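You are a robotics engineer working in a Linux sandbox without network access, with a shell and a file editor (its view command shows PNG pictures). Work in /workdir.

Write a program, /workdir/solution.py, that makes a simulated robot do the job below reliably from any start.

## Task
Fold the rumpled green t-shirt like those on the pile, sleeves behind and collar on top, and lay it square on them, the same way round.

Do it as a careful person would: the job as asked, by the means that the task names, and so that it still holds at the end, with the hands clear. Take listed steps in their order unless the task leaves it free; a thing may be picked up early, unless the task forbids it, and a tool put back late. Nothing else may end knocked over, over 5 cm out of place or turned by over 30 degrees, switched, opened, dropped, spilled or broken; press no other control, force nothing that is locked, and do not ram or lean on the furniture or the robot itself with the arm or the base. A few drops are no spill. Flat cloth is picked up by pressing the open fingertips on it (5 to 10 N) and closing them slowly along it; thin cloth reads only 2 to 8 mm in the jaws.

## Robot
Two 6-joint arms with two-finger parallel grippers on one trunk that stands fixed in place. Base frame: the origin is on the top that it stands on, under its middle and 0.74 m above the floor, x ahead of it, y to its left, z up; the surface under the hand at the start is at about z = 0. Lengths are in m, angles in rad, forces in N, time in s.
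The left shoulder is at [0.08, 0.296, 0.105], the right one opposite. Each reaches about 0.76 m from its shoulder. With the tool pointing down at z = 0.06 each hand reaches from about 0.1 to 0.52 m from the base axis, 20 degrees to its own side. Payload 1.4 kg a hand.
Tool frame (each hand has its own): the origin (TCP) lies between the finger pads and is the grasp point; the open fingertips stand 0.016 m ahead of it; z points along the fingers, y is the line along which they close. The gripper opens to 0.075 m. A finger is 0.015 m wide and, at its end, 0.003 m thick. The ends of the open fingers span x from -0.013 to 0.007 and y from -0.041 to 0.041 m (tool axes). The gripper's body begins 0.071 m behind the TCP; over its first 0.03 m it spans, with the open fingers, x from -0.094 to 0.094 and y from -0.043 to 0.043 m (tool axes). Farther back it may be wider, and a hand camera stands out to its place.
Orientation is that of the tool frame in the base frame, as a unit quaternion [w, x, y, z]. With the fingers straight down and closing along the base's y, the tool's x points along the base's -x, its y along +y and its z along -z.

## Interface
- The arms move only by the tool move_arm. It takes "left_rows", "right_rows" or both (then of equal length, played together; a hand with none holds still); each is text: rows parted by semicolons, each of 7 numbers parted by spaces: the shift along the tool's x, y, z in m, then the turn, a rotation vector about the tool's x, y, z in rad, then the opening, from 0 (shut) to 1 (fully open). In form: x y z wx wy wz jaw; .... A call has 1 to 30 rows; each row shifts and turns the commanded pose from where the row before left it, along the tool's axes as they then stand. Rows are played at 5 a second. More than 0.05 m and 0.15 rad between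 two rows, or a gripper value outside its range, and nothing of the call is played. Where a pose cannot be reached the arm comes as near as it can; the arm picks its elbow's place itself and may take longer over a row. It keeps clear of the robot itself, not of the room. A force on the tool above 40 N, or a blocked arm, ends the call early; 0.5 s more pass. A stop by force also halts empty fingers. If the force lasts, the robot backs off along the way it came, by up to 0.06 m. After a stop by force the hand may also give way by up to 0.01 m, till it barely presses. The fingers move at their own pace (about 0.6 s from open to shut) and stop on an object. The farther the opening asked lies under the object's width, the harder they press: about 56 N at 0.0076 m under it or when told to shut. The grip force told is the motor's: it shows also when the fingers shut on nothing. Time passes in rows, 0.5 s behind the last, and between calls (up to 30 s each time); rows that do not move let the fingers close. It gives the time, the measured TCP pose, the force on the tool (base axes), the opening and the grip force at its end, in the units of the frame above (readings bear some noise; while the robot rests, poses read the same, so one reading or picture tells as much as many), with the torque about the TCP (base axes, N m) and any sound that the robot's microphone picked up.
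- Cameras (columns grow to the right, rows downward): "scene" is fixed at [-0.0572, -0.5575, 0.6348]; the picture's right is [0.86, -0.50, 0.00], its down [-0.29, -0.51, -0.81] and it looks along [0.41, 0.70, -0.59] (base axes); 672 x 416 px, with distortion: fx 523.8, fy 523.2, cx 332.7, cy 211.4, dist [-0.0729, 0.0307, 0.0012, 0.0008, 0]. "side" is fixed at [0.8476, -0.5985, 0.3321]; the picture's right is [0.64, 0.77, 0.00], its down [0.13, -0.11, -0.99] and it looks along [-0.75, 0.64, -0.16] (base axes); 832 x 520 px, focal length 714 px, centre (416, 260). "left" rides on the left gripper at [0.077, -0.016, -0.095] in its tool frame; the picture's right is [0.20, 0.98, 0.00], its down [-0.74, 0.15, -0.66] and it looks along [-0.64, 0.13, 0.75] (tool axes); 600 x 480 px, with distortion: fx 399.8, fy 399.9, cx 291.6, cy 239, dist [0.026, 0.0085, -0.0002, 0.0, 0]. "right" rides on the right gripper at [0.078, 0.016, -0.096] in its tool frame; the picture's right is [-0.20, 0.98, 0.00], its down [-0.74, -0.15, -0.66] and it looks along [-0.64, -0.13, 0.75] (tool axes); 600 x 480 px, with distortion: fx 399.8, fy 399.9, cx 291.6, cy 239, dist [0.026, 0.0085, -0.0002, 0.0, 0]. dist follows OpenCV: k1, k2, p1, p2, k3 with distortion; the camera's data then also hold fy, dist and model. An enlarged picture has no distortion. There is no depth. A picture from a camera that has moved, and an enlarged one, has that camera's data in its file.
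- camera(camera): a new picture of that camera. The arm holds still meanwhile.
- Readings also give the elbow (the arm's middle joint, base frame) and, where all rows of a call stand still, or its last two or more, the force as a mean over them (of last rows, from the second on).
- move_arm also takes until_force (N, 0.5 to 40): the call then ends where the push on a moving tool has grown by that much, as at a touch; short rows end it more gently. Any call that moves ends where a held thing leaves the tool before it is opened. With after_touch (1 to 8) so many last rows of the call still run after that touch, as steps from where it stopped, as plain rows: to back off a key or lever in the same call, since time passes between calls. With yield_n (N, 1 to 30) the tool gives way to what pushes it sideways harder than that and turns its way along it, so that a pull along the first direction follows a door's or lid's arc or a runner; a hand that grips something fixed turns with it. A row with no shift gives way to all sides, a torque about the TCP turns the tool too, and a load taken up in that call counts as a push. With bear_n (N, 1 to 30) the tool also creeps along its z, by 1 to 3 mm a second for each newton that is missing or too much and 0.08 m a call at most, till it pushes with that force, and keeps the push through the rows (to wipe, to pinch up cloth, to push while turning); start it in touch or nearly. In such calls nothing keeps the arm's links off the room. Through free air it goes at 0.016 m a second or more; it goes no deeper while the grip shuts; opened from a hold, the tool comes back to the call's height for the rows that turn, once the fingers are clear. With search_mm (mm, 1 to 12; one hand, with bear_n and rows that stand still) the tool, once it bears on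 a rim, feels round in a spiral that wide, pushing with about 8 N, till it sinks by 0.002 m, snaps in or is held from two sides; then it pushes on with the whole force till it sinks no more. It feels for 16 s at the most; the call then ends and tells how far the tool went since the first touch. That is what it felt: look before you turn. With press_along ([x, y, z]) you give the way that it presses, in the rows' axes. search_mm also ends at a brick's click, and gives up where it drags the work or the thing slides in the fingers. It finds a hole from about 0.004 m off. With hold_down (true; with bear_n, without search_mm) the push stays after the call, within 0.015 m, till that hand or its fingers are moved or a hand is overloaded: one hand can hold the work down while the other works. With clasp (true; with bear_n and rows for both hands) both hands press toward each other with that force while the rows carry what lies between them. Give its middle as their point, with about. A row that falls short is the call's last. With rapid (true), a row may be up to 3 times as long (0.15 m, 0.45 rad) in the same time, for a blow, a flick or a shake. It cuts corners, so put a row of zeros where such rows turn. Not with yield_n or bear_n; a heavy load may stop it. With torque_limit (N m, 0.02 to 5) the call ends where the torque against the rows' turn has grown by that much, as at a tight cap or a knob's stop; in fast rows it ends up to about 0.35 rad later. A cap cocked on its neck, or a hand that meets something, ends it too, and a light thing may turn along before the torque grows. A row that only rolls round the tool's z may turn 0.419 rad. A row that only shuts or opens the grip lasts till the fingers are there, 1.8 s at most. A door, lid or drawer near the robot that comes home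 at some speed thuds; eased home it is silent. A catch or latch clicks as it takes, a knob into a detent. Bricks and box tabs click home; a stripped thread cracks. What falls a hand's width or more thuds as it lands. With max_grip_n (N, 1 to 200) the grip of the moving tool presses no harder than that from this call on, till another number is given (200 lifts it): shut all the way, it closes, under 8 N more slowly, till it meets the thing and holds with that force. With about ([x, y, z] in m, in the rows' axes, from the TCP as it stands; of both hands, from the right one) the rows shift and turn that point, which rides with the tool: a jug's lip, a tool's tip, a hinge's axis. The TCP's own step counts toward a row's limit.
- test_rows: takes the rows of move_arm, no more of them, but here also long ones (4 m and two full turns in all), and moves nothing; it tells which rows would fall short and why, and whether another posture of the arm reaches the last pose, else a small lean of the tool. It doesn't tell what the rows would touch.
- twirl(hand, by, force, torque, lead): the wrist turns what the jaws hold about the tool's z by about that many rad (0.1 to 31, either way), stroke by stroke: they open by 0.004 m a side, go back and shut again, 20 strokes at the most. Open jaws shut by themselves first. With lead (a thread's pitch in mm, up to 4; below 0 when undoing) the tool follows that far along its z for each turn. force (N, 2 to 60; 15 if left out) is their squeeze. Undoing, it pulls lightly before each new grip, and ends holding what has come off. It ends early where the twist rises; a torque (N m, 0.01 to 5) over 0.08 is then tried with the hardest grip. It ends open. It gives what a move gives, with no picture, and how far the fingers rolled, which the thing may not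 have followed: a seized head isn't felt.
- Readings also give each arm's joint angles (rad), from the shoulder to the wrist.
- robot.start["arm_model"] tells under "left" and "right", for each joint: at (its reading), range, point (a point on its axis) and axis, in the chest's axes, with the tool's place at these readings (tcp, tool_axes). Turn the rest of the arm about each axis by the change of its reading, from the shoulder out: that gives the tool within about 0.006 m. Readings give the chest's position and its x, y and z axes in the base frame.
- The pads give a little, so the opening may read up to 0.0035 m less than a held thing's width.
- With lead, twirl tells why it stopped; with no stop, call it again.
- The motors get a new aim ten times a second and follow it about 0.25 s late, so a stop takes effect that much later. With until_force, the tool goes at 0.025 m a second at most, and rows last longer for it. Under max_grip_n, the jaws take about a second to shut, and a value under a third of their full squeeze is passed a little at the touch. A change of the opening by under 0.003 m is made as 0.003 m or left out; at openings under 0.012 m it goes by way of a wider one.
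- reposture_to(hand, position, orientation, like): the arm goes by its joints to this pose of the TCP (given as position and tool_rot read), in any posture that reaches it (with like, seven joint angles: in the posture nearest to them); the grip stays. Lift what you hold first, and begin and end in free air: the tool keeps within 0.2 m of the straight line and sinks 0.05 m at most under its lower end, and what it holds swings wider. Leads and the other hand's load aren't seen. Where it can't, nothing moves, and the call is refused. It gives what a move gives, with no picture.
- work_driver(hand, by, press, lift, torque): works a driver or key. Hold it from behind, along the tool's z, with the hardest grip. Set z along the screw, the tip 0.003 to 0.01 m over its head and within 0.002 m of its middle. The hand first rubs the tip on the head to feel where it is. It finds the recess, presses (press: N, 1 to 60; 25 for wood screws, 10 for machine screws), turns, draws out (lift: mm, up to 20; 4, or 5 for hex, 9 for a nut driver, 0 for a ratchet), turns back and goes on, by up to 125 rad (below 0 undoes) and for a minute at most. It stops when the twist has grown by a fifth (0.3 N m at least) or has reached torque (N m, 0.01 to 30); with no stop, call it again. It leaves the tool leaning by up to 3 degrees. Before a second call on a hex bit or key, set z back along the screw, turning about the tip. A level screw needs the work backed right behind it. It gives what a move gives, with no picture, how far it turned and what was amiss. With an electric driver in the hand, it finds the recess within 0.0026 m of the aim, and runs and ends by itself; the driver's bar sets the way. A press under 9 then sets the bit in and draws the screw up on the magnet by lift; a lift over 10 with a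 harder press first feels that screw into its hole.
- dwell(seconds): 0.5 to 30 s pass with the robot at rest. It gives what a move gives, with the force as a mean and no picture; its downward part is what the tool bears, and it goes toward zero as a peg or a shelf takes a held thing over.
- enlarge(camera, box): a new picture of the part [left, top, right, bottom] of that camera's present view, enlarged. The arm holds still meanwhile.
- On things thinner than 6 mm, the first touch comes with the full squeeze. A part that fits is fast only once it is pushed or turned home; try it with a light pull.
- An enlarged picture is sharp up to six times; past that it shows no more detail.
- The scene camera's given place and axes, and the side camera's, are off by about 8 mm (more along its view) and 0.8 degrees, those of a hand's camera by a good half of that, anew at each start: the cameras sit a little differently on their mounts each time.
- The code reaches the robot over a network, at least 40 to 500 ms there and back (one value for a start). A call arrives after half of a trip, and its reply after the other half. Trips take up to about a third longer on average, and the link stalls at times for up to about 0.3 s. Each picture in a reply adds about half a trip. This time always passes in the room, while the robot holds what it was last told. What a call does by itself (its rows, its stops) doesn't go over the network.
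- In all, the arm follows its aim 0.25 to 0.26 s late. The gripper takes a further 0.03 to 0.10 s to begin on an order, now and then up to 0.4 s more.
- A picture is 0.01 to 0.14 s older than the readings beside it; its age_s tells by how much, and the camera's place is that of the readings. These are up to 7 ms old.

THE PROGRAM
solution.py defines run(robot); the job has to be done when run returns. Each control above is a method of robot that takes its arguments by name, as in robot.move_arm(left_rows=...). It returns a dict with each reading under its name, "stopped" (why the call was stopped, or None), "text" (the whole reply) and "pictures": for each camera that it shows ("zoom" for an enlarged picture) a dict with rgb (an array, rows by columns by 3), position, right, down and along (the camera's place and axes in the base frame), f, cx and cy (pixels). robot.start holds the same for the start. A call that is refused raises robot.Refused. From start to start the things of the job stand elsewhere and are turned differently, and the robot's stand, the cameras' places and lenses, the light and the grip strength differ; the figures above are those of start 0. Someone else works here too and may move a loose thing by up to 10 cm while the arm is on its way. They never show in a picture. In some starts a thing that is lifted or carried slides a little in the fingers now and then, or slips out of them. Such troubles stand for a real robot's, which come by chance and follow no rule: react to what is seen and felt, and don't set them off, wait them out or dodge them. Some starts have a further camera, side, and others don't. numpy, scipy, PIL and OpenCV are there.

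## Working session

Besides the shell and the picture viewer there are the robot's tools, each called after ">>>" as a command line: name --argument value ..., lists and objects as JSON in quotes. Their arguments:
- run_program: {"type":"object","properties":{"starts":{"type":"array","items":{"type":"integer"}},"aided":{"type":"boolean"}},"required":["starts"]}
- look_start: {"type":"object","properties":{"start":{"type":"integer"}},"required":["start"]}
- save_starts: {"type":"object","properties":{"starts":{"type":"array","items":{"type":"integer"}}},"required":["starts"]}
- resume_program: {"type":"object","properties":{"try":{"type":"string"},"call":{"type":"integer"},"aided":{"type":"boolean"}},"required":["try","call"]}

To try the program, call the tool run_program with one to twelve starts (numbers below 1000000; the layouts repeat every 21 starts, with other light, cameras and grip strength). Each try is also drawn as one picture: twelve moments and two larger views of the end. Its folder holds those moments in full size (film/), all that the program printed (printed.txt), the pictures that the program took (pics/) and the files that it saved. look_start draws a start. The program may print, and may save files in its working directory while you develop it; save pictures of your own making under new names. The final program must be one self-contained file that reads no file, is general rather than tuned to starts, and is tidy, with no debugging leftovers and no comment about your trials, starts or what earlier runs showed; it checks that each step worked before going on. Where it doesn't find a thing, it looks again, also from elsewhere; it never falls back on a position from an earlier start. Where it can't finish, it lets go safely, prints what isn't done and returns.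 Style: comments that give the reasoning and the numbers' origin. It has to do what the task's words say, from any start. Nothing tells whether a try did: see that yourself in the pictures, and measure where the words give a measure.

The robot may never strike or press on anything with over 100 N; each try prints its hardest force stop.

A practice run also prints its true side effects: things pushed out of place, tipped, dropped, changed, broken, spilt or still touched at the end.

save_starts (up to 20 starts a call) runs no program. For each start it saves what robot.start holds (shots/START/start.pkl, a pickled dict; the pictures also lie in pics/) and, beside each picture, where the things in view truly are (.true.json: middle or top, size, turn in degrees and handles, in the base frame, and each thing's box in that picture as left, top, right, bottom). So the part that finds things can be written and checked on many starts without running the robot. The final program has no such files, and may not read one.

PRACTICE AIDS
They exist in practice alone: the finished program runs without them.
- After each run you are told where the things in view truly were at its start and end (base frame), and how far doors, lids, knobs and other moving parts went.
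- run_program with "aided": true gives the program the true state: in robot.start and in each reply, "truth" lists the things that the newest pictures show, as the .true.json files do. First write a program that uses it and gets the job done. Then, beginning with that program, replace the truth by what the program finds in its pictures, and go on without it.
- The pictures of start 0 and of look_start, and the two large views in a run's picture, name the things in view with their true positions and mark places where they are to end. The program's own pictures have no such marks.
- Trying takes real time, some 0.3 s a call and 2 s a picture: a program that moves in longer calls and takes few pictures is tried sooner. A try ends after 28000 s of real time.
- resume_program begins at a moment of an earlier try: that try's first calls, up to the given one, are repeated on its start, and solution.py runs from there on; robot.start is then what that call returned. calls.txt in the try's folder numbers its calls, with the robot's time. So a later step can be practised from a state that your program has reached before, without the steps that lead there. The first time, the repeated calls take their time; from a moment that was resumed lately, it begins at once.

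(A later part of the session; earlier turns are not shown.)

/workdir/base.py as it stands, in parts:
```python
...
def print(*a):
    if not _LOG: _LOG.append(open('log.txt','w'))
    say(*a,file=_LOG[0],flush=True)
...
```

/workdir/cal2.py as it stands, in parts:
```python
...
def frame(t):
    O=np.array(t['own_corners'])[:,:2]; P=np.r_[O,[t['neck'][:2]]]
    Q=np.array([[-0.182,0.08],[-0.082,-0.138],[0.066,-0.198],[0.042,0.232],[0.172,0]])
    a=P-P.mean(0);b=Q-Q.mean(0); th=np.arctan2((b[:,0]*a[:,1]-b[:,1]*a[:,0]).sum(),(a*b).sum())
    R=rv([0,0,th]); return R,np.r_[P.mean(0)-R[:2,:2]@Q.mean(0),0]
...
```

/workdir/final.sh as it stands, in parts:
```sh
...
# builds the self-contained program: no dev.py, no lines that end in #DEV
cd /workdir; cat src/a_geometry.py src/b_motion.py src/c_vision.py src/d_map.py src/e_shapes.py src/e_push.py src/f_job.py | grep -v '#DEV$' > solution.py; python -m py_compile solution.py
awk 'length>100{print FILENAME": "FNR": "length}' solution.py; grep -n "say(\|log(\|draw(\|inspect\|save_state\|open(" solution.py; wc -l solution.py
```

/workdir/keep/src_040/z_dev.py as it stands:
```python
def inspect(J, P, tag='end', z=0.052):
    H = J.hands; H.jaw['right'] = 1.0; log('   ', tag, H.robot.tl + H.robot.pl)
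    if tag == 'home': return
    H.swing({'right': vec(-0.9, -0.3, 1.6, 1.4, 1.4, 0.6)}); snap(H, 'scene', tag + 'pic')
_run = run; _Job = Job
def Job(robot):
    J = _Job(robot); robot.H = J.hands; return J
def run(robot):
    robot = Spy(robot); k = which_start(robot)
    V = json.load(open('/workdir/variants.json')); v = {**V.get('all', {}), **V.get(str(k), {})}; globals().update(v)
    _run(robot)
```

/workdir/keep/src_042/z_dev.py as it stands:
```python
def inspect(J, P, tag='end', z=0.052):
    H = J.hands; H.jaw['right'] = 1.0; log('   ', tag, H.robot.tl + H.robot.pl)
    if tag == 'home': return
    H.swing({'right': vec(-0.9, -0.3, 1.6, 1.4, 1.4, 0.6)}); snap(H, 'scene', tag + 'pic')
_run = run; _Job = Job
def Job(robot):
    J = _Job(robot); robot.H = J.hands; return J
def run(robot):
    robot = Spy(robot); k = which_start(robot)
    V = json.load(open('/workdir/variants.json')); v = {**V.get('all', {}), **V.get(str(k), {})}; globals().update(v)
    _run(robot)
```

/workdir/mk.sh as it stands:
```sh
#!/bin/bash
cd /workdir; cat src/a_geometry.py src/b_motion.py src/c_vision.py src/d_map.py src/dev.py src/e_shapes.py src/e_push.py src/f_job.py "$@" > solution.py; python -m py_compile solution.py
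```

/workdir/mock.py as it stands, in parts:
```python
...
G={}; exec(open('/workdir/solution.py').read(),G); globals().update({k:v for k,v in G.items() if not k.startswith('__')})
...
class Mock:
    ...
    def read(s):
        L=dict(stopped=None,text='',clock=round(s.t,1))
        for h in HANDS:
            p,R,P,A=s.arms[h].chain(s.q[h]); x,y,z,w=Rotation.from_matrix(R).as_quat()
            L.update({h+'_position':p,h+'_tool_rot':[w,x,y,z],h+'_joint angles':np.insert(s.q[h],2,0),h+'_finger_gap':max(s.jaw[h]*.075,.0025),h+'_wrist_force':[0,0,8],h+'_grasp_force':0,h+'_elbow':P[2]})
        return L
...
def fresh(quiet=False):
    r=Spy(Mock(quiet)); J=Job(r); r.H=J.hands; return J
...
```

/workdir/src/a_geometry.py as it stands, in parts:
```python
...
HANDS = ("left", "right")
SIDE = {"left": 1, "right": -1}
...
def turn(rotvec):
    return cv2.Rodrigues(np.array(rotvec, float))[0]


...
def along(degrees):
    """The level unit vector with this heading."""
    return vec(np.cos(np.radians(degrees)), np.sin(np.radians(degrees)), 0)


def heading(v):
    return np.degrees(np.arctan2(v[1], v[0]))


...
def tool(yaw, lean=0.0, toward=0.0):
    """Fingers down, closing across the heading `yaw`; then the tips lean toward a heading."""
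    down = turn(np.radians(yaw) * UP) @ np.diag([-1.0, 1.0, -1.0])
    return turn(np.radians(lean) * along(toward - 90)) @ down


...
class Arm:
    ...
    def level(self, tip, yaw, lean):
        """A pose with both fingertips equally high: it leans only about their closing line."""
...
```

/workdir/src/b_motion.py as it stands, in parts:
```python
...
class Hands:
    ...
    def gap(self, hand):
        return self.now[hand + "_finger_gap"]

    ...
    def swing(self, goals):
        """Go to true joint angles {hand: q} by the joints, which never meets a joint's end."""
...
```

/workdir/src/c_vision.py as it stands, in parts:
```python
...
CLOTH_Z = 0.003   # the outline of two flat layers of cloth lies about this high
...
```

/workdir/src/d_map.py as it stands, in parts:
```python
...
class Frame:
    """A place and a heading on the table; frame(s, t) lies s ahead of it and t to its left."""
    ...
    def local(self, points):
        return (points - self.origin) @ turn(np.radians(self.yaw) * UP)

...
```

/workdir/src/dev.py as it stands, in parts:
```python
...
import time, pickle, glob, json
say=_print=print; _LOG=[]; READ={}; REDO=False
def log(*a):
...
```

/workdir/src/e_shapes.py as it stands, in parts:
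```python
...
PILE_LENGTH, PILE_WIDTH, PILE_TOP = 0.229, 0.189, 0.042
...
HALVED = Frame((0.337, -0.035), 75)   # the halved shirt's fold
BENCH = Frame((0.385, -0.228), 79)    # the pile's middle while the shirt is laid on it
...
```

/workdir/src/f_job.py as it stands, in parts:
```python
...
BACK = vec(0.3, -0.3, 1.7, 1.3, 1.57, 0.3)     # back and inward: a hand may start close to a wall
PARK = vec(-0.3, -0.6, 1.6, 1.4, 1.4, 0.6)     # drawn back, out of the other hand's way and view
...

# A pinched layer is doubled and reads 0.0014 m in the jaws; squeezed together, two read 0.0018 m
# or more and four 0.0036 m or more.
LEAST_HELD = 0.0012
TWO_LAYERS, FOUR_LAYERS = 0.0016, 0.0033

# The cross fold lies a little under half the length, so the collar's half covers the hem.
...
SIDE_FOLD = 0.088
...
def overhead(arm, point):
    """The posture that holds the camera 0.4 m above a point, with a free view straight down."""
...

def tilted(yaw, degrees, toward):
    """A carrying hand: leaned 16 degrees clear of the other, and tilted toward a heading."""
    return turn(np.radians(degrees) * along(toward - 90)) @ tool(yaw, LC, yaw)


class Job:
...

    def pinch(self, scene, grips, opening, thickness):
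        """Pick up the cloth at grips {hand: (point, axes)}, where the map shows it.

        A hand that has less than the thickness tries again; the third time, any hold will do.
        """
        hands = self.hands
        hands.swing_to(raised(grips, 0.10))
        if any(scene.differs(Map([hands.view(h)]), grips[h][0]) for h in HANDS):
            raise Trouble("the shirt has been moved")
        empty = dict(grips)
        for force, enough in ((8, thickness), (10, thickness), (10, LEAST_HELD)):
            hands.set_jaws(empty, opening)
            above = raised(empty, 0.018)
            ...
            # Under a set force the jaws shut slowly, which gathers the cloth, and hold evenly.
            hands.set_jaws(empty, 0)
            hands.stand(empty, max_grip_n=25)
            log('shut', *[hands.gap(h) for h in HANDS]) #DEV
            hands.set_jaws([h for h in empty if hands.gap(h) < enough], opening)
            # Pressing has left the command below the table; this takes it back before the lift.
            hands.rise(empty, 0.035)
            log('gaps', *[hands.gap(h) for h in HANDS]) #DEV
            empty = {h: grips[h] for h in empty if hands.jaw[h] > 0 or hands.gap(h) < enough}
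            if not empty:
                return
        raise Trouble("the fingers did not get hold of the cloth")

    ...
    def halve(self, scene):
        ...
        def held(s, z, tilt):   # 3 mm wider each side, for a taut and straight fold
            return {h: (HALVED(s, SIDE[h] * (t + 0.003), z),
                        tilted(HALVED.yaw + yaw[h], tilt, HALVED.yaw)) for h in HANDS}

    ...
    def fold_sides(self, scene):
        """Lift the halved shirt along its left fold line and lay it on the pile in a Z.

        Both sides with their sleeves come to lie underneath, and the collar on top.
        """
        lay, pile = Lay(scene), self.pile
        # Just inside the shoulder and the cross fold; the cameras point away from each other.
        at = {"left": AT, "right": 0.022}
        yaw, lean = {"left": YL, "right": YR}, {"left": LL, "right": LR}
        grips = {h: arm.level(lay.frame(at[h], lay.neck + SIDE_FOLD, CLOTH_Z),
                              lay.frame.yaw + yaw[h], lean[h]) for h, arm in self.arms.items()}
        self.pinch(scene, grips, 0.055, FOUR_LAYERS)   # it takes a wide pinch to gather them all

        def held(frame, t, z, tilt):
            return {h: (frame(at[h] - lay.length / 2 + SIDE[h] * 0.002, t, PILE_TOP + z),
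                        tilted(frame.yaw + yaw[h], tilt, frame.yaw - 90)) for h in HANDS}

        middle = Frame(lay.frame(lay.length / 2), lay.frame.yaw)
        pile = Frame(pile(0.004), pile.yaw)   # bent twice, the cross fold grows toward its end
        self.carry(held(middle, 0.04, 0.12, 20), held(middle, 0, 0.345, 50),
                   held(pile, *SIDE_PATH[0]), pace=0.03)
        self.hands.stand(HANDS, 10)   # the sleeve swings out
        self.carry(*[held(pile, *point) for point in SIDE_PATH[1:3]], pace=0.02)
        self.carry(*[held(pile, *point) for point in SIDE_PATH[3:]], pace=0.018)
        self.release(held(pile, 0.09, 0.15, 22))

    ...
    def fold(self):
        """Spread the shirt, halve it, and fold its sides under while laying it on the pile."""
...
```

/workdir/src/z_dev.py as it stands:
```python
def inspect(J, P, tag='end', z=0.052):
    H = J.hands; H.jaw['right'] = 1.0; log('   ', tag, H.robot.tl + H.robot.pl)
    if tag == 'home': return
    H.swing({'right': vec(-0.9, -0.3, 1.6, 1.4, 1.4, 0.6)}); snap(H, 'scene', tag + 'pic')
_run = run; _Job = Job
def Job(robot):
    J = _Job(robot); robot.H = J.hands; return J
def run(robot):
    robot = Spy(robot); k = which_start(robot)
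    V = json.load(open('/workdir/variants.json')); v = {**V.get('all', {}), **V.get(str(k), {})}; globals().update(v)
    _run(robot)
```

```bash
cd /workdir; echo '{"all":{}}' > variants.json; cat mock.py; python - <<'E'
import re
s=open('src/f_job.py').read()
s=s.replace('''def tilted(yaw, degrees, toward):
    """A carrying hand: leaned 16 degrees clear of the other, and tilted toward a heading."""
    return turn(np.radians(degrees) * along(toward - 90)) @ tool(yaw, LC, yaw)
''','''def tilted(yaw, lean, tilt, toward):
    """A carrying hand: leaned clear of the other, and tilted toward a heading."""
    return turn(np.radians(tilt) * along(toward - 90)) @ tool(yaw, lean, yaw)
''')
s=s.replace('''tilted(HALVED.yaw + yaw[h], tilt, HALVED.yaw))''','''tilted(HALVED.yaw + yaw[h], 16, tilt, HALVED.yaw))''')
s=s.replace('''# A pinched layer is doubled and reads 0.0014 m in the jaws; squeezed together, two read 0.0018 m
# or more and four 0.0036 m or more.
LEAST_HELD = 0.0012
TWO_LAYERS, FOUR_LAYERS = 0.0016, 0.0033
''','''# A pinched layer is doubled and reads 0.0014 m in the jaws; squeezed together, two read 0.0018 m
# or more. Gathered in a wide pinch, two read up to 0.0036 m and four 0.0041 m or more.
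LEAST_HELD = 0.0012
TWO_LAYERS, FOUR_LAYERS = 0.0016, 0.0039
''')
s=s.replace('''    def pinch(self, scene, grips, opening, thickness):
        """Pick up the cloth at grips {hand: (point, axes)}, where the map shows it.

        A hand that has less than the thickness tries again; the third time, any hold will do.
        """''','''    def pinch(self, scene, grips, opening, thickness, **spare):
        """Pick up the cloth at grips {hand: (point, axes)}, where the map shows it.

        A hand that has less than the thickness tries again, at its spare grip if it has one;
        the third time, any hold will do. Returns the grips that hold.
        """''')
s=s.replace('''            empty = {h: grips[h] for h in empty if hands.jaw[h] > 0 or hands.gap(h) < enough}
            if not empty:
                return
''','''            empty = {h: spare.get(h, grips[h]) for h in empty
                     if hands.jaw[h] > 0 or hands.gap(h) < enough}
            if not empty:
                return grips
            grips = {**grips, **empty}
''')
a=s.index("        # Just inside the shoulder and the cross fold;")
b=s.index("        middle = Frame(lay.frame(lay.length / 2), lay.frame.yaw)")
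s=s[:a]+'''        yaw = {"left": -180, "right": 14}   # the cameras point away from each other

        def grip(h, s, lean):   # the nearer the hands, the more they lean, to stay 0.03 m apart
            return self.arms[h].level(lay.frame(s, lay.neck + SIDE_FOLD, CLOTH_Z),
                                      lay.frame.yaw + yaw[h], lean)

        # One hand is just inside the cross fold. The other has to catch the hidden hem too, which
        # ends 0.15 to 0.2 m from there. It takes a wide pinch to gather all four layers.
        grips = {"left": grip("left", AT, LL), "right": grip("right", 0.022, 26)}
        grips = self.pinch(scene, grips, 0.055, FOUR_LAYERS, left=grip("left", AT2, LL2))
        at = {h: lay.frame.local(grips[h][0])[0] for h in HANDS}
        lean = np.interp(at["left"], [0.148, 0.168], [27, 21])

        def held(frame, t, z, tilt):
            return {h: (frame(at[h] - lay.length / 2 + SIDE[h] * 0.002, t, PILE_TOP + z),
                        tilted(frame.yaw + yaw[h], lean, tilt, frame.yaw - 90)) for h in HANDS}

'''+s[b:]
open('src/f_job.py','w').write(s)
E
```

```text
"""kinematic stand-in for the robot: reports elbow angle, IK errors and clearances per call"""
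import pickle, numpy as np, os
os.makedirs('/tmp/mock',exist_ok=True); os.chdir('/tmp/mock')
G={}; exec(open('/workdir/solution.py').read(),G); globals().update({k:v for k,v in G.items() if not k.startswith('__')})
S0=pickle.load(open('/workdir/shots/2/start.pkl','rb'))
def spheres(arm,q):
    p,R,P,A=arm.chain(q); S=[];N=[]
    def add(c,r,n): S.append([*c,r]); N.append(n)
    add(arm.foot+[0,0,.04],.045,'base'); add(P[1],.05,'base')
    for f in np.linspace(.15,.85,6): add(P[1]+(P[2]-P[1])*f,.035,'upper')
    add(P[2],.055,'elbow')
    for f in np.linspace(.15,.85,6): add(P[2]+(P[3]-P[2])*f,.033,'fore')
    add(P[3],.04,'w1'); hub=p-R[:,2]*0.171; d=P[4]-hub; d/=np.linalg.norm(d); add(hub+d*0.085,.04,'w2'); add(hub+d*0.04,.04,'w2')
    for z in(-.19,-.15,-.11): add(p+R[:,2]*z,.036,'motor')
    for x in(-.075,-.04,.04,.075):
        for y in(-.025,.025): add(p+R@[x,y,-.085],.02,'body')
    add(p+R@[.105,0,-.125],.025,'cam'); add(p+R@[0,0,-.035],.02,'finger')
    return np.array(S),N
MAST=np.array([[0,0,0.03,.055]]+[[*(vec(0,0,.08)+(vec(-.057,-.557,.66)-vec(0,0,.08))*f*0),.02] for f in np.linspace(0,1,2)]+[[-0.02*z,0,z,.025] for z in np.linspace(.1,.8,15)])
class Mock:
    class Refused(Exception): pass
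    def __init__(s,quiet=False):
        s.start=dict(S0); s.arms={h:Arm(S0['arm_model'][h],vec(0,0,.1049)) for h in HANDS}
        for a in s.arms.values(): a.low=a.low-0.05; a.high=a.high+0.05; a.low[2]=0.25; a.within_reach=lambda t,x:x
        s.q={h:np.array(S0[h+'_joint angles'])[Arm.MOVING] for h in HANDS}; s.cmd={h:s.arms[h].pose(s.q[h]) for h in HANDS}; s.jaw={h:1 for h in HANDS}; s.n=0; s.t=0; s.quiet=quiet; s.worst={}
        s.start=dict(S0,**s.read())
    def read(s):
        L=dict(stopped=None,text='',clock=round(s.t,1))
        for h in HANDS:
            p,R,P,A=s.arms[h].chain(s.q[h]); x,y,z,w=Rotation.from_matrix(R).as_quat()
            L.update({h+'_position':p,h+'_tool_rot':[w,x,y,z],h+'_joint angles':np.insert(s.q[h],2,0),h+'_finger_gap':max(s.jaw[h]*.075,.0025),h+'_wrist_force':[0,0,8],h+'_grasp_force':0,h+'_elbow':P[2]})
        return L
    def move_arm(s,**kw):
        rows={h:np.array([[float(x) for x in r.split()] for r in kw[h+'_rows'].split(';')]) for h in HANDS if h+'_rows' in kw}; s.n+=1
        W={}
        def rec(k,v,tag=''):
            if k not in W or v<W[k][0]: W[k]=(v,tag)
        for i in range(len(next(iter(rows.values())))):
            for h in rows:
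                r=rows[h][i]; assert np.linalg.norm(r[:3])<=.05*(3 if kw.get('rapid') else 1) and np.linalg.norm(r[3:6])<=.15*(3 if kw.get('rapid') else 1) and 0<=r[6]<=1,r
                p,R=s.cmd[h]; s.cmd[h]=p,R=p+R@r[:3],R@turn(r[3:6]); s.jaw[h]=r[6]
                if 'bear_n' in kw: s.cmd[h]=p,R=p-UP*(p+TIP*R[:,2])[2]+UP*.004,R
                q=s.arms[h].solve(p+TIP*R[:,2],R,s.q[h]); rec('jump',-np.abs(q-s.q[h]).max(),h[0]); s.q[h]=q; pp,RR=s.arms[h].pose(q)
                rec('ik',-np.linalg.norm(pp-p)-0.1*np.linalg.norm(rotvec(RR.T@R)),h[0]); rec('elbow',q[2],h[0])
            (a,na),(b,nb)=[spheres(s.arms[h],s.q[h]) for h in HANDS]
            D=np.linalg.norm(a[:,None,:3]-b[None,:,:3],axis=2)-a[:,3:]-b[:,3]; i,j=np.unravel_index(D.argmin(),D.shape); rec('arms',D.min(),na[i]+'/'+nb[j])
            c=np.r_[a,b]; n=['l'+x for x in na]+['r'+x for x in nb]; mv=np.array(['base' not in x for x in n])
            for k,d in dict(w45=0.54-c[:,:2]@along(45)[:2]-c[:,3],s45=0.40-c[:,:2]@along(135)[:2]-c[:,3],w0=0.595-c[:,0]-c[:,3],s0=0.47-c[:,1]-c[:,3],table=np.where(mv,c[:,2]-c[:,3],1),mast=(np.linalg.norm(c[:,None,:3]-MAST[None,:,:3],axis=2)-c[:,3:]-MAST[:,3]).min(1)).items(): rec(k,d.min(),n[d.argmin()])
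            for hh,(x,nx) in zip('lr',((a,na),(b,nb))):
                lo=np.array([m in('base','upper') for m in nx]); hi=np.array([m in('motor','body','cam','finger') for m in nx])
                rec('self',(np.linalg.norm(x[lo][:,None,:3]-x[hi][None,:,:3],axis=2)-x[lo][:,3:]-x[hi][:,3]).min(),hh)
            s.t+=.2
        s.t+=.7; lim=dict(jump=-.4,ik=-.003,elbow=.6,arms=.03,w45=.015,s45=.025,w0=.015,s0=.025,table=.01,mast=.025,self=.02)
        bad=[f'{k} {v:.3f} {t}' for k,(v,t) in W.items() if v<lim[k]]
        for k,v in W.items(): s.worst[k]=min(s.worst.get(k,(9,'')),v)
        if bad and not s.quiet: print(s.n,{h[0]:(s.cmd[h][0]*1e3).round().astype(int).tolist() for h in rows},bad)
        return s.read()
    def camera(s,camera): return {'pictures':{camera:S0['pictures'][camera if camera!='side' else 'scene']}}
    def dwell(s,seconds): return s.read()
def fresh(quiet=False):
    r=Spy(Mock(quiet)); J=Job(r); r.H=J.hands; return J
G['snap']=lambda *a:None
```

```bash
cd /workdir; ./mk.sh src/z_dev.py; cat > t38.py <<'E'
from mock import *
import sys
class FL:
    def __init__(s,scene): s.frame,s.length,s.neck=scene.frame,0.229,scene.neck
class Sc:
    def differs(s,*a): return False
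G['Lay']=FL; G['Map']=lambda v:None; G['log']=lambda *a:None; G['FOUR_LAYERS']=0.001
for P in eval(sys.argv[1]):
    G.update(dict(zip(('AT','LL','AT2','LL2'),P))); W={}
    for o,yaw,neck,pile in (((0.345,-0.028),75,0,BENCH),((0.335,-0.02),78,0.02,Frame((0.378,-0.22),86)),((0.35,-0.04),72,-0.02,Frame((0.395,-0.235),72))):
        J=fresh(True); H=J.hands; H.view=lambda h:None; H.swing({h:BACK for h in HANDS}); H.swing({h:PARK for h in HANDS}); H.robot.r.worst={}
        H.swing({'right':overhead(J.arms['right'],pile.origin)}); sc=Sc(); sc.frame=Frame(o,yaw); sc.neck=neck; J.pile=pile
        cnt=[P[4]]; g0=H.gap
        def gap(h):
            if h=='left' and cnt[0]>0 and H.jaw[h]==0: cnt[0]-=1; return 0.0005
            return g0(h)
        H.gap=gap
        J.fold_sides(sc)
        for k,v in H.robot.r.worst.items(): W[k]=min(W.get(k,(9,'')),v)
    print(P,{k:(round(v[0]*1e3),v[1]) for k,v in W.items() if k not in('jump','w0','s0')})
E
python t38.py "[(.168,16,.148,22,0),(.168,16,.148,22,2),(.168,16,.148,26,2),(.168,16,.148,29,2)]"
```

```text
(0.168, 16, 0.148, 22, 0) {'ik': (0, 'l'), 'elbow': (835, 'l'), 'arms': (34, 'body/body'), 'w45': (45, 'lcam'), 's45': (109, 'lelbow'), 'table': (30, 'rfinger'), 'mast': (77, 'lfore'), 'self': (43, 'r')}
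(0.168, 16, 0.148, 22, 2) {'ik': (0, 'r'), 'elbow': (864, 'l'), 'arms': (26, 'body/body'), 'w45': (50, 'lcam'), 's45': (109, 'lelbow'), 'table': (30, 'rfinger'), 'mast': (80, 'lfore'), 'self': (44, 'r')}
(0.168, 16, 0.148, 26, 2) {'ik': (0, 'r'), 'elbow': (864, 'l'), 'arms': (34, 'body/body'), 'w45': (50, 'lcam'), 's45': (109, 'lelbow'), 'table': (30, 'lfinger'), 'mast': (80, 'lfore'), 'self': (44, 'r')}
(0.168, 16, 0.148, 29, 2) {'ik': (0, 'r'), 'elbow': (864, 'l'), 'arms': (34, 'body/body'), 'w45': (50, 'lcam'), 's45': (109, 'lelbow'), 'table': (29, 'lfinger'), 'mast': (80, 'lfore'), 'self': (44, 'r')}
```

```bash
cd /workdir; python - <<'E'
s=open('src/f_job.py').read()
s=s.replace('grip("left", AT, LL)','grip("left", 0.168, 16)').replace('grip("left", AT2, LL2)','grip("left", 0.148, 26)')
s=s.replace('''        grips = self.pinch(scene, grips, 0.055, FOUR_LAYERS, left''','''        if SPARE: grips["left"] = grip("left", 0.148, 26) #DEV
        grips = self.pinch(scene, grips, 0.055, FOUR_LAYERS, left''')
open('src/f_job.py','w').write(s)
d=open('src/dev.py').read().replace("REDO=False","REDO=False; SPARE=False"); open('src/dev.py','w').write(d)
E
echo '{"all":{}, "1":{"SPARE":true}, "3":{"SPARE":true}, "9":{"SPARE":true}}' > variants.json; ./mk.sh src/z_dev.py; cat stacks.py res.py maps.py
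```

```text
"""stacks.py RUN [index] : top views of the stack"""
from lib import *
ims=[];lab=[]
for r in sorted([r for x in sys.argv[1].split(',') for r in glob.glob(f'runs/{x}*')],key=lambda r:(r[5:8],int(re.findall(r'start(\d+)',r)[0]))):
    f=sorted(glob.glob(f'{r}/m_*_stack.jpg'))
    if not f: continue
    im=cv2.imread(f[int(sys.argv[2]) if len(sys.argv)>2 else 0]); I=im.astype(int)
    y=(I[...,2]-I[...,0]>70)&(I[...,1]>180)&(I[...,1]>I[...,2]-15); rr,c=np.nonzero(y)
    ims.append(cv2.getRectSubPix(im,(300,300),((c.min()+c.max())/2,(rr.min()+rr.max())/2))); lab.append(r[5:])
sheet(ims,'v/a.png',int(sys.argv[3]) if len(sys.argv)>3 else 5,330,lab)
"""res.py RUN [tag]: truth of the shirt in the true pile frame (mm)"""
import sys,glob,re,ast,numpy as np,json
tag=sys.argv[2] if len(sys.argv)>2 else 'end'
for r in sorted([r for x in sys.argv[1].split(',') for r in glob.glob(f'runs/{x}*')],key=lambda r:(r[5:8],int(re.findall(r'start(\d+)',r)[0]))):
    P=open(r+'/printed.txt').read(); L=open(r+'/log.txt').read()
    m=re.findall(rf'    {tag} c (\[.*?\]\]) own (\[.*?\]\]) neck (\[.*?\]) open (\S+) top (\S+)(?: mid (\[.*?\]) pile (\[.*?\]))?',L)
    if not m: continue
    m=m[-1]
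    if m[6]: x,y,yaw=ast.literal_eval(m[6])
    else: (x,y,_),yaw=ast.literal_eval(re.findall(r'pile \[.*?\] \S+ (\[.*\])',P)[-1])[0]; x*=1e3;y*=1e3
    f=lambda p:(complex(p[0]-x,p[1]-y)*np.exp(-1j*np.radians(yaw+90)))
    S=lambda p:f'({f(p).real:4.0f},{f(p).imag:4.0f},{p[2]-42:3d})'
    C=sorted(ast.literal_eval(m[0]),key=lambda p:np.angle(f(p))); O=ast.literal_eval(m[1])
    print(f'{r[5:]:12}','C',*[S(p) for p in C],'hem',*[S(p) for p in O[:2]],'cuff',*[S(p) for p in O[2:]],'neck',S(ast.literal_eval(m[2])),'top',round(float(m[4])*1e3)-42,'mid',S(ast.literal_eval(m[5])) if m[5] else '',m[3])
"""maps.py RUN tags(comma) cols w : cropped maps / photos, per start"""
from lib import *
runs=sorted([r for x in sys.argv[1].split(',') for r in glob.glob(f'runs/{x}*')],key=lambda r:(r[5:8],int(re.findall(r'start(\d+)',r)[0])))
ims=[];lab=[]
for r in runs:
    for tag in sys.argv[2].split(','):
        for f in sorted(glob.glob(f'{r}/{tag[0]}_*{tag[1:]}.jpg')):
            im=cv2.imread(f)
            if tag[0]=='m':
                g=(im[...,1].astype(int)-im[...,2]>12).astype(np.uint8); g=cv2.morphologyEx(g,cv2.MORPH_OPEN,np.ones((7,7)))
                n,l,st,c=cv2.connectedComponentsWithStats(g); k=1+st[1:,4].argmax() if n>1 else 0
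                if 'half' in tag: k=1+np.where(st[1:,4]>8000,c[1:,0],1e9).argmin()
                h=180 if re.search('end|pile|pack',tag) else 290; cx,cy=int(st[k,0]+st[k,2]/2),int(st[k,1]+st[k,3]/2)
                im=cv2.getRectSubPix(im,(2*h,int(2*h*(0.55 if 'strip' in tag and len(sys.argv)>5 else 1))),(cx,cy))
            ims.append(im); lab.append(r[5:].replace('start','s')+' '+f.split('/')[-1][6:-4])
sheet(ims,'v/a.png',int(sys.argv[3]),int(sys.argv[4]),lab); print(len(ims))
```

>>> run_program --starts '[11,13,18,0,5,2,10,17,4,1,3,9]' --aided true

```text
start 11: the program ran to its end; ended at 353 s after 187 calls; force stops 0; side effects: none; picture: runs/046_start11/film.png
truly, at the start (base frame, m): green t-shirt middle [0.269, -0.09, 0.009], its own corners (two of the hem, then the upper outer ends) [[0.076, -0.136, 0.002], [0.287, -0.249, 0.002], [0.441, -0.209, 0.002], [0.163, 0.12, 0.003]], the middle of its top edge [0.407, 0.014, 0.002], 64% lying open; folded green t-shirt middle [0.541, -0.331, 0.031], turned -44.0 degrees; folded green t-shirt middle [0.554, -0.329, 0.01], turned -46.0 degrees
truly, at the end (base frame, m): green t-shirt middle [0.539, -0.326, 0.054], its own corners (two of the hem, then the upper outer ends) [[0.603, -0.265, 0.043], [0.593, -0.282, 0.043], [0.537, -0.3, 0.043], [0.598, -0.335, 0.06]], the middle of its top edge [0.636, -0.264, 0.042], 27% lying open; folded green t-shirt middle [0.54, -0.325, 0.031], turned -53.0 degrees; folded green t-shirt middle [0.551, -0.32, 0.01], turned -53.0 degrees
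flat 0.0011 0.417
half 0.0035 0.225 0.002 0.0095
over -116 119 -89 97 970 [-29.  11.  50.]

start 13: the program ran to its end; ended at 309 s after 159 calls; force stops 0; side effects: none; picture: runs/046_start13/film.png
truly, at the start (base frame, m): green t-shirt middle [0.229, -0.064, 0.009], its own corners (two of the hem, then the upper outer ends) [[0.033, -0.099, 0.002], [0.238, -0.224, 0.002], [0.394, -0.193, 0.002], [0.135, 0.151, 0.003]], the middle of its top edge [0.372, 0.032, 0.002], 64% lying open; folded green t-shirt middle [0.506, -0.296, 0.031], turned -44.0 degrees; folded green t-shirt middle [0.519, -0.294, 0.01], turned -46.0 degrees
truly, at the end (base frame, m): green t-shirt middle [0.513, -0.302, 0.055], its own corners (two of the hem, then the upper outer ends) [[0.57, -0.216, 0.053], [0.559, -0.232, 0.043], [0.51, -0.269, 0.042], [0.562, -0.307, 0.054]], the middle of its top edge [0.594, -0.231, 0.047], 26% lying open; folded green t-shirt middle [0.509, -0.296, 0.031], turned -46.0 degrees; folded green t-shirt middle [0.519, -0.288, 0.01], turned -48.0 degrees
flat 0.0017 0.416
half 0.0051 0.22 0.004 0.0097
over -118 114 -101 89 977 [-36.  -7.  50.]

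start 18: the program ran to its end; ended at 556 s after 292 calls; force stops 0; side effects: none; picture: runs/046_start18/film.png
truly, at the start (base frame, m): green t-shirt middle [0.208, -0.052, 0.009], its own corners (two of the hem, then the upper outer ends) [[0.009, -0.068, 0.002], [0.202, -0.212, 0.002], [0.36, -0.195, 0.002], [0.134, 0.172, 0.003]], the middle of its top edge [0.359, 0.031, 0.002], 63% lying open; folded green t-shirt middle [0.506, -0.296, 0.031], turned -44.0 degrees; folded green t-shirt middle [0.519, -0.294, 0.01], turned -46.0 degrees
truly, at the end (base frame, m): green t-shirt middle [0.496, -0.315, 0.054], its own corners (two of the hem, then the upper outer ends) [[0.559, -0.246, 0.043], [0.584, -0.259, 0.043], [0.502, -0.312, 0.043], [0.543, -0.323, 0.056]], the middle of its top edge [0.571, -0.244, 0.055], 26% lying open; folded green t-shirt middle [0.495, -0.311, 0.031], turned -47.0 degrees; folded green t-shirt middle [0.504, -0.303, 0.01], turned -48.0 degrees
flat 0.0039 0.393
half 0.0037 0.207 0.0 0.0051
flat 0.0037 0.207
flat 0.0058 0.414
flat 0.0054 0.413
flat 0.0083 0.404
flat 0.0075 0.404
half 0.0035 0.208 -0.008 0.0095
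over -109 109 -103 99 875 [-45.  16.  50.]

start 0: the program ran to its end; ended at 549 s after 275 calls; force stops 0; side effects: none; picture: runs/046_start0/film.png
truly, at the start (base frame, m): green t-shirt middle [0.252, 0.024, 0.009], its own corners (two of the hem, then the upper outer ends) [[0.054, 0.009, 0.002], [0.245, -0.136, 0.002], [0.403, -0.12, 0.002], [0.18, 0.248, 0.003]], the middle of its top edge [0.404, 0.105, 0.002], 64% lying open; folded green t-shirt middle [0.506, -0.296, 0.031], turned -44.0 degrees; folded green t-shirt middle [0.519, -0.294, 0.01], turned -46.0 degrees
truly, at the end (base frame, m): green t-shirt middle [0.32, 0.067, 0.007], its own corners (two of the hem, then the upper outer ends) [[0.142, -0.136, 0.002], [0.45, -0.145, 0.012], [0.471, 0.155, 0.015], [0.161, 0.165, 0.01]], the middle of its top edge [0.362, 0.243, 0.002], 84% lying open; folded green t-shirt middle [0.506, -0.296, 0.031], turned -44.0 degrees; folded green t-shirt middle [0.519, -0.294, 0.01], turned -46.0 degrees
flat 0.0052 0.395
flat 0.0058 0.39
flat 0.0073 0.377
flat 0.0087 0.359
half 0.0057 0.216 -0.024 0.0019
flat 0.0057 0.216
flat 0.0075 0.413
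flat 0.0078 0.399
flat 0.007 0.404
flat 0.0123 0.383
Not done: the shirt is not folded neatly on the pile: it will not lie smooth

start 5: the program ran to its end; ended at 378 s after 185 calls; force stops 0; side effects: none; picture: runs/046_start5/film.png
truly, at the start (base frame, m): green t-shirt middle [0.228, -0.015, 0.009], its own corners (two of the hem, then the upper outer ends) [[0.035, -0.062, 0.002], [0.247, -0.174, 0.002], [0.401, -0.133, 0.002], [0.121, 0.195, 0.003]], the middle of its top edge [0.365, 0.09, 0.002], 64% lying open; folded green t-shirt middle [0.506, -0.296, 0.031], turned -44.0 degrees; folded green t-shirt middle [0.519, -0.294, 0.01], turned -46.0 degrees
truly, at the end (base frame, m): green t-shirt middle [0.495, -0.32, 0.053], its own corners (two of the hem, then the upper outer ends) [[0.544, -0.222, 0.043], [0.527, -0.272, 0.043], [0.486, -0.283, 0.042], [0.53, -0.329, 0.052]], the middle of its top edge [0.585, -0.24, 0.043], 28% lying open; folded green t-shirt middle [0.502, -0.307, 0.031], turned -41.0 degrees; folded green t-shirt middle [0.508, -0.287, 0.01], turned -41.0 degrees
flat 0.0031 0.421
half 0.0017 0.219 0.006 0.0113
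over -136 110 -96 108 935 [-39.  -1.  50.]

start 2: the program ran to its end; ended at 573 s after 318 calls; force stops 0; side effects: none; picture: runs/046_start2/film.png
truly, at the start (base frame, m): green t-shirt middle [0.291, -0.058, 0.009], its own corners (two of the hem, then the upper outer ends) [[0.174, 0.104, 0.002], [0.151, -0.135, 0.002], [0.247, -0.262, 0.002], [0.444, 0.121, 0.003]], the middle of its top edge [0.44, -0.145, 0.002], 63% lying open; folded green t-shirt middle [0.248, -0.467, 0.031], turned -89.0 degrees; folded green t-shirt middle [0.259, -0.474, 0.01], turned -91.0 degrees
truly, at the end (base frame, m): green t-shirt middle [0.251, -0.455, 0.055], its own corners (two of the hem, then the upper outer ends) [[0.294, -0.397, 0.047], [0.326, -0.441, 0.045], [0.296, -0.441, 0.042], [0.268, -0.467, 0.061]], the middle of its top edge [0.364, -0.475, 0.048], 28% lying open; folded green t-shirt middle [0.249, -0.466, 0.031], turned -92.0 degrees; folded green t-shirt middle [0.257, -0.461, 0.01], turned -92.0 degrees
flat 0.0028 0.429
half 0.0043 0.231 0.002 0.0122
A step has to be done again: the fingers did not get hold of the cloth
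half 0.0073 0.227 0.024 0.0136
over -115 124 -87 108 961 [-32.  -8.  50.]

start 10: the program ran to its end; ended at 567 s after 297 calls; force stops 0; side effects: none; picture: runs/046_start10/film.png
truly, at the start (base frame, m): green t-shirt middle [0.291, 0.029, 0.009], its own corners (two of the hem, then the upper outer ends) [[0.136, 0.155, 0.002], [0.176, -0.082, 0.002], [0.302, -0.179, 0.002], [0.392, 0.242, 0.003]], the middle of its top edge [0.457, -0.016, 0.002], 64% lying open; folded green t-shirt middle [0.298, -0.417, 0.031], turned -89.0 degrees; folded green t-shirt middle [0.309, -0.424, 0.01], turned -91.0 degrees
truly, at the end (base frame, m): green t-shirt middle [0.299, -0.427, 0.054], its own corners (two of the hem, then the upper outer ends) [[0.353, -0.373, 0.053], [0.369, -0.4, 0.055], [0.358, -0.394, 0.043], [0.289, -0.444, 0.059]], the middle of its top edge [0.416, -0.441, 0.043], 28% lying open; folded green t-shirt middle [0.303, -0.436, 0.031], turned -92.0 degrees; folded green t-shirt middle [0.312, -0.436, 0.01], turned -93.0 degrees
flat 0.0015 0.416
half 0.0042 0.226 0.028 0.0056
A step has to be done again: the fingers did not get hold of the cloth
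half 0.0056 0.231 0.03 0.0102
over -118 124 -89 105 896 [-26. -17.  50.]

start 17: the program ran to its end; ended at 521 s after 253 calls; force stops 0; side effects: none; picture: runs/046_start17/film.png
truly, at the start (base frame, m): green t-shirt middle [0.279, -0.172, 0.009], its own corners (two of the hem, then the upper outer ends) [[0.107, -0.072, 0.002], [0.182, -0.3, 0.002], [0.322, -0.377, 0.002], [0.347, 0.054, 0.003]], the middle of its top edge [0.45, -0.191, 0.002], 64% lying open; folded green t-shirt middle [0.198, -0.517, 0.031], turned -89.0 degrees
truly, at the end (base frame, m): green t-shirt middle [0.199, -0.531, 0.054], its own corners (two of the hem, then the upper outer ends) [[0.297, -0.519, 0.043], [0.264, -0.504, 0.043], [0.219, -0.511, 0.043], [0.224, -0.56, 0.054]], the middle of its top edge [0.307, -0.527, 0.044], 26% lying open; folded green t-shirt middle [0.209, -0.536, 0.031], turned -84.0 degrees; folded green t-shirt middle [0.218, -0.533, 0.01], turned -83.0 degrees
flat 0.0036 0.411
half 0.0046 0.226 -0.004 0.0104
over -121 109 -95 98 1058 [-43.   3.  50.]

start 4: the program ran to its end; ended at 510 s after 325 calls; force stops 0; side effects: none; picture: runs/046_start4/film.png
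truly, at the start (base frame, m): green t-shirt middle [0.243, 0.03, 0.009], its own corners (two of the hem, then the upper outer ends) [[0.047, 0.069, 0.002], [0.193, -0.122, 0.002], [0.349, -0.15, 0.002], [0.233, 0.265, 0.003]], the middle of its top edge [0.41, 0.068, 0.002], 63% lying open; folded green t-shirt middle [0.541, -0.331, 0.031], turned -44.0 degrees; folded green t-shirt middle [0.554, -0.329, 0.01], turned -46.0 degrees
truly, at the end (base frame, m): green t-shirt middle [0.299, 0.115, 0.011], its own corners (two of the hem, then the upper outer ends) [[0.219, 0.211, 0.011], [0.471, 0.149, 0.002], [0.517, 0.094, 0.001], [0.128, 0.157, 0.001]], the middle of its top edge [0.307, 0.221, 0.012], 47% lying open; folded green t-shirt middle [0.545, -0.321, 0.031], turned -52.0 degrees; folded green t-shirt middle [0.556, -0.311, 0.01], turned -50.0 degrees
flat 0.0051 0.411
flat 0.0022 0.409
half 0.004 0.219 0.012 0.01
A step has to be done again: the fingers did not get hold of the cloth
half 0.0046 0.218 0.024 0.0157
A step has to be done again: the fingers did not get hold of the cloth
half 0.007 0.213 0.03 0.0116
A step has to be done again: the fingers did not get hold of the cloth
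half 0.008 0.21 0.03 0.0101
Not done: the shirt is not folded neatly on the pile: it could not be laid on the pile

start 1: the program ran to its end; ended at 330 s after 174 calls; force stops 0; side effects: none; picture: runs/046_start1/film.png
truly, at the start (base frame, m): green t-shirt middle [0.238, 0.058, 0.009], its own corners (two of the hem, then the upper outer ends) [[0.043, 0.021, 0.002], [0.248, -0.102, 0.002], [0.404, -0.069, 0.002], [0.142, 0.273, 0.003]], the middle of its top edge [0.38, 0.155, 0.002], 63% lying open; folded green t-shirt middle [0.506, -0.296, 0.031], turned -44.0 degrees; folded green t-shirt middle [0.519, -0.294, 0.01], turned -46.0 degrees
truly, at the end (base frame, m): green t-shirt middle [0.499, -0.302, 0.054], its own corners (two of the hem, then the upper outer ends) [[0.562, -0.248, 0.053], [0.556, -0.257, 0.043], [0.484, -0.265, 0.043], [0.543, -0.307, 0.053]], the middle of its top edge [0.582, -0.229, 0.045], 27% lying open; folded green t-shirt middle [0.51, -0.295, 0.031], turned -44.0 degrees; folded green t-shirt middle [0.516, -0.28, 0.01], turned -43.0 degrees
flat 0.0033 0.416
half 0.0056 0.228 -0.004 0.0122
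over -129 110 -95 101 974 [-39.   8.  50.]

start 3: the program ran to its end; ended at 540 s after 257 calls; force stops 0; side effects: none; picture: runs/046_start3/film.png
truly, at the start (base frame, m): green t-shirt middle [0.274, -0.023, 0.009], its own corners (two of the hem, then the upper outer ends) [[0.162, 0.141, 0.002], [0.131, -0.097, 0.002], [0.224, -0.226, 0.002], [0.432, 0.151, 0.003]], the middle of its top edge [0.42, -0.115, 0.002], 64% lying open; folded green t-shirt middle [0.298, -0.417, 0.031], turned -89.0 degrees; folded green t-shirt middle [0.309, -0.424, 0.01], turned -91.0 degrees
truly, at the end (base frame, m): green t-shirt middle [0.27, -0.42, 0.055], its own corners (two of the hem, then the upper outer ends) [[0.344, -0.424, 0.043], [0.344, -0.433, 0.052], [0.284, -0.438, 0.043], [0.3, -0.464, 0.06]], the middle of its top edge [0.387, -0.447, 0.043], 27% lying open; folded green t-shirt middle [0.284, -0.424, 0.031], turned -97.0 degrees; folded green t-shirt middle [0.293, -0.428, 0.01], turned -97.0 degrees
flat 0.0051 0.426
flat 0.0029 0.422
half 0.0038 0.232 -0.008 0.0107
over -128 116 -90 99 857 [-35.  17.  50.]

start 9: the program ran to its end; ended at 471 s after 236 calls; force stops 0; side effects: none; picture: runs/046_start9/film.png
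truly, at the start (base frame, m): green t-shirt middle [0.221, -0.092, 0.009], its own corners (two of the hem, then the upper outer ends) [[0.087, 0.056, 0.002], [0.09, -0.184, 0.002], [0.199, -0.3, 0.002], [0.354, 0.102, 0.003]], the middle of its top edge [0.378, -0.162, 0.002], 64% lying open; folded green t-shirt middle [0.198, -0.517, 0.031], turned -89.0 degrees; folded green t-shirt middle [0.209, -0.524, 0.01], turned -91.0 degrees
truly, at the end (base frame, m): green t-shirt middle [0.179, -0.525, 0.054], its own corners (two of the hem, then the upper outer ends) [[0.26, -0.493, 0.048], [0.245, -0.534, 0.047], [0.187, -0.485, 0.043], [0.199, -0.54, 0.051]], the middle of its top edge [0.29, -0.49, 0.046], 28% lying open; folded green t-shirt middle [0.192, -0.536, 0.031], turned -77.0 degrees; folded green t-shirt middle [0.201, -0.533, 0.01], turned -78.0 degrees
flat 0.0034 0.405
half 0.0057 0.226 -0.012 0.0079
over -118 113 -86 107 923 [-35.  13.  50.]
```

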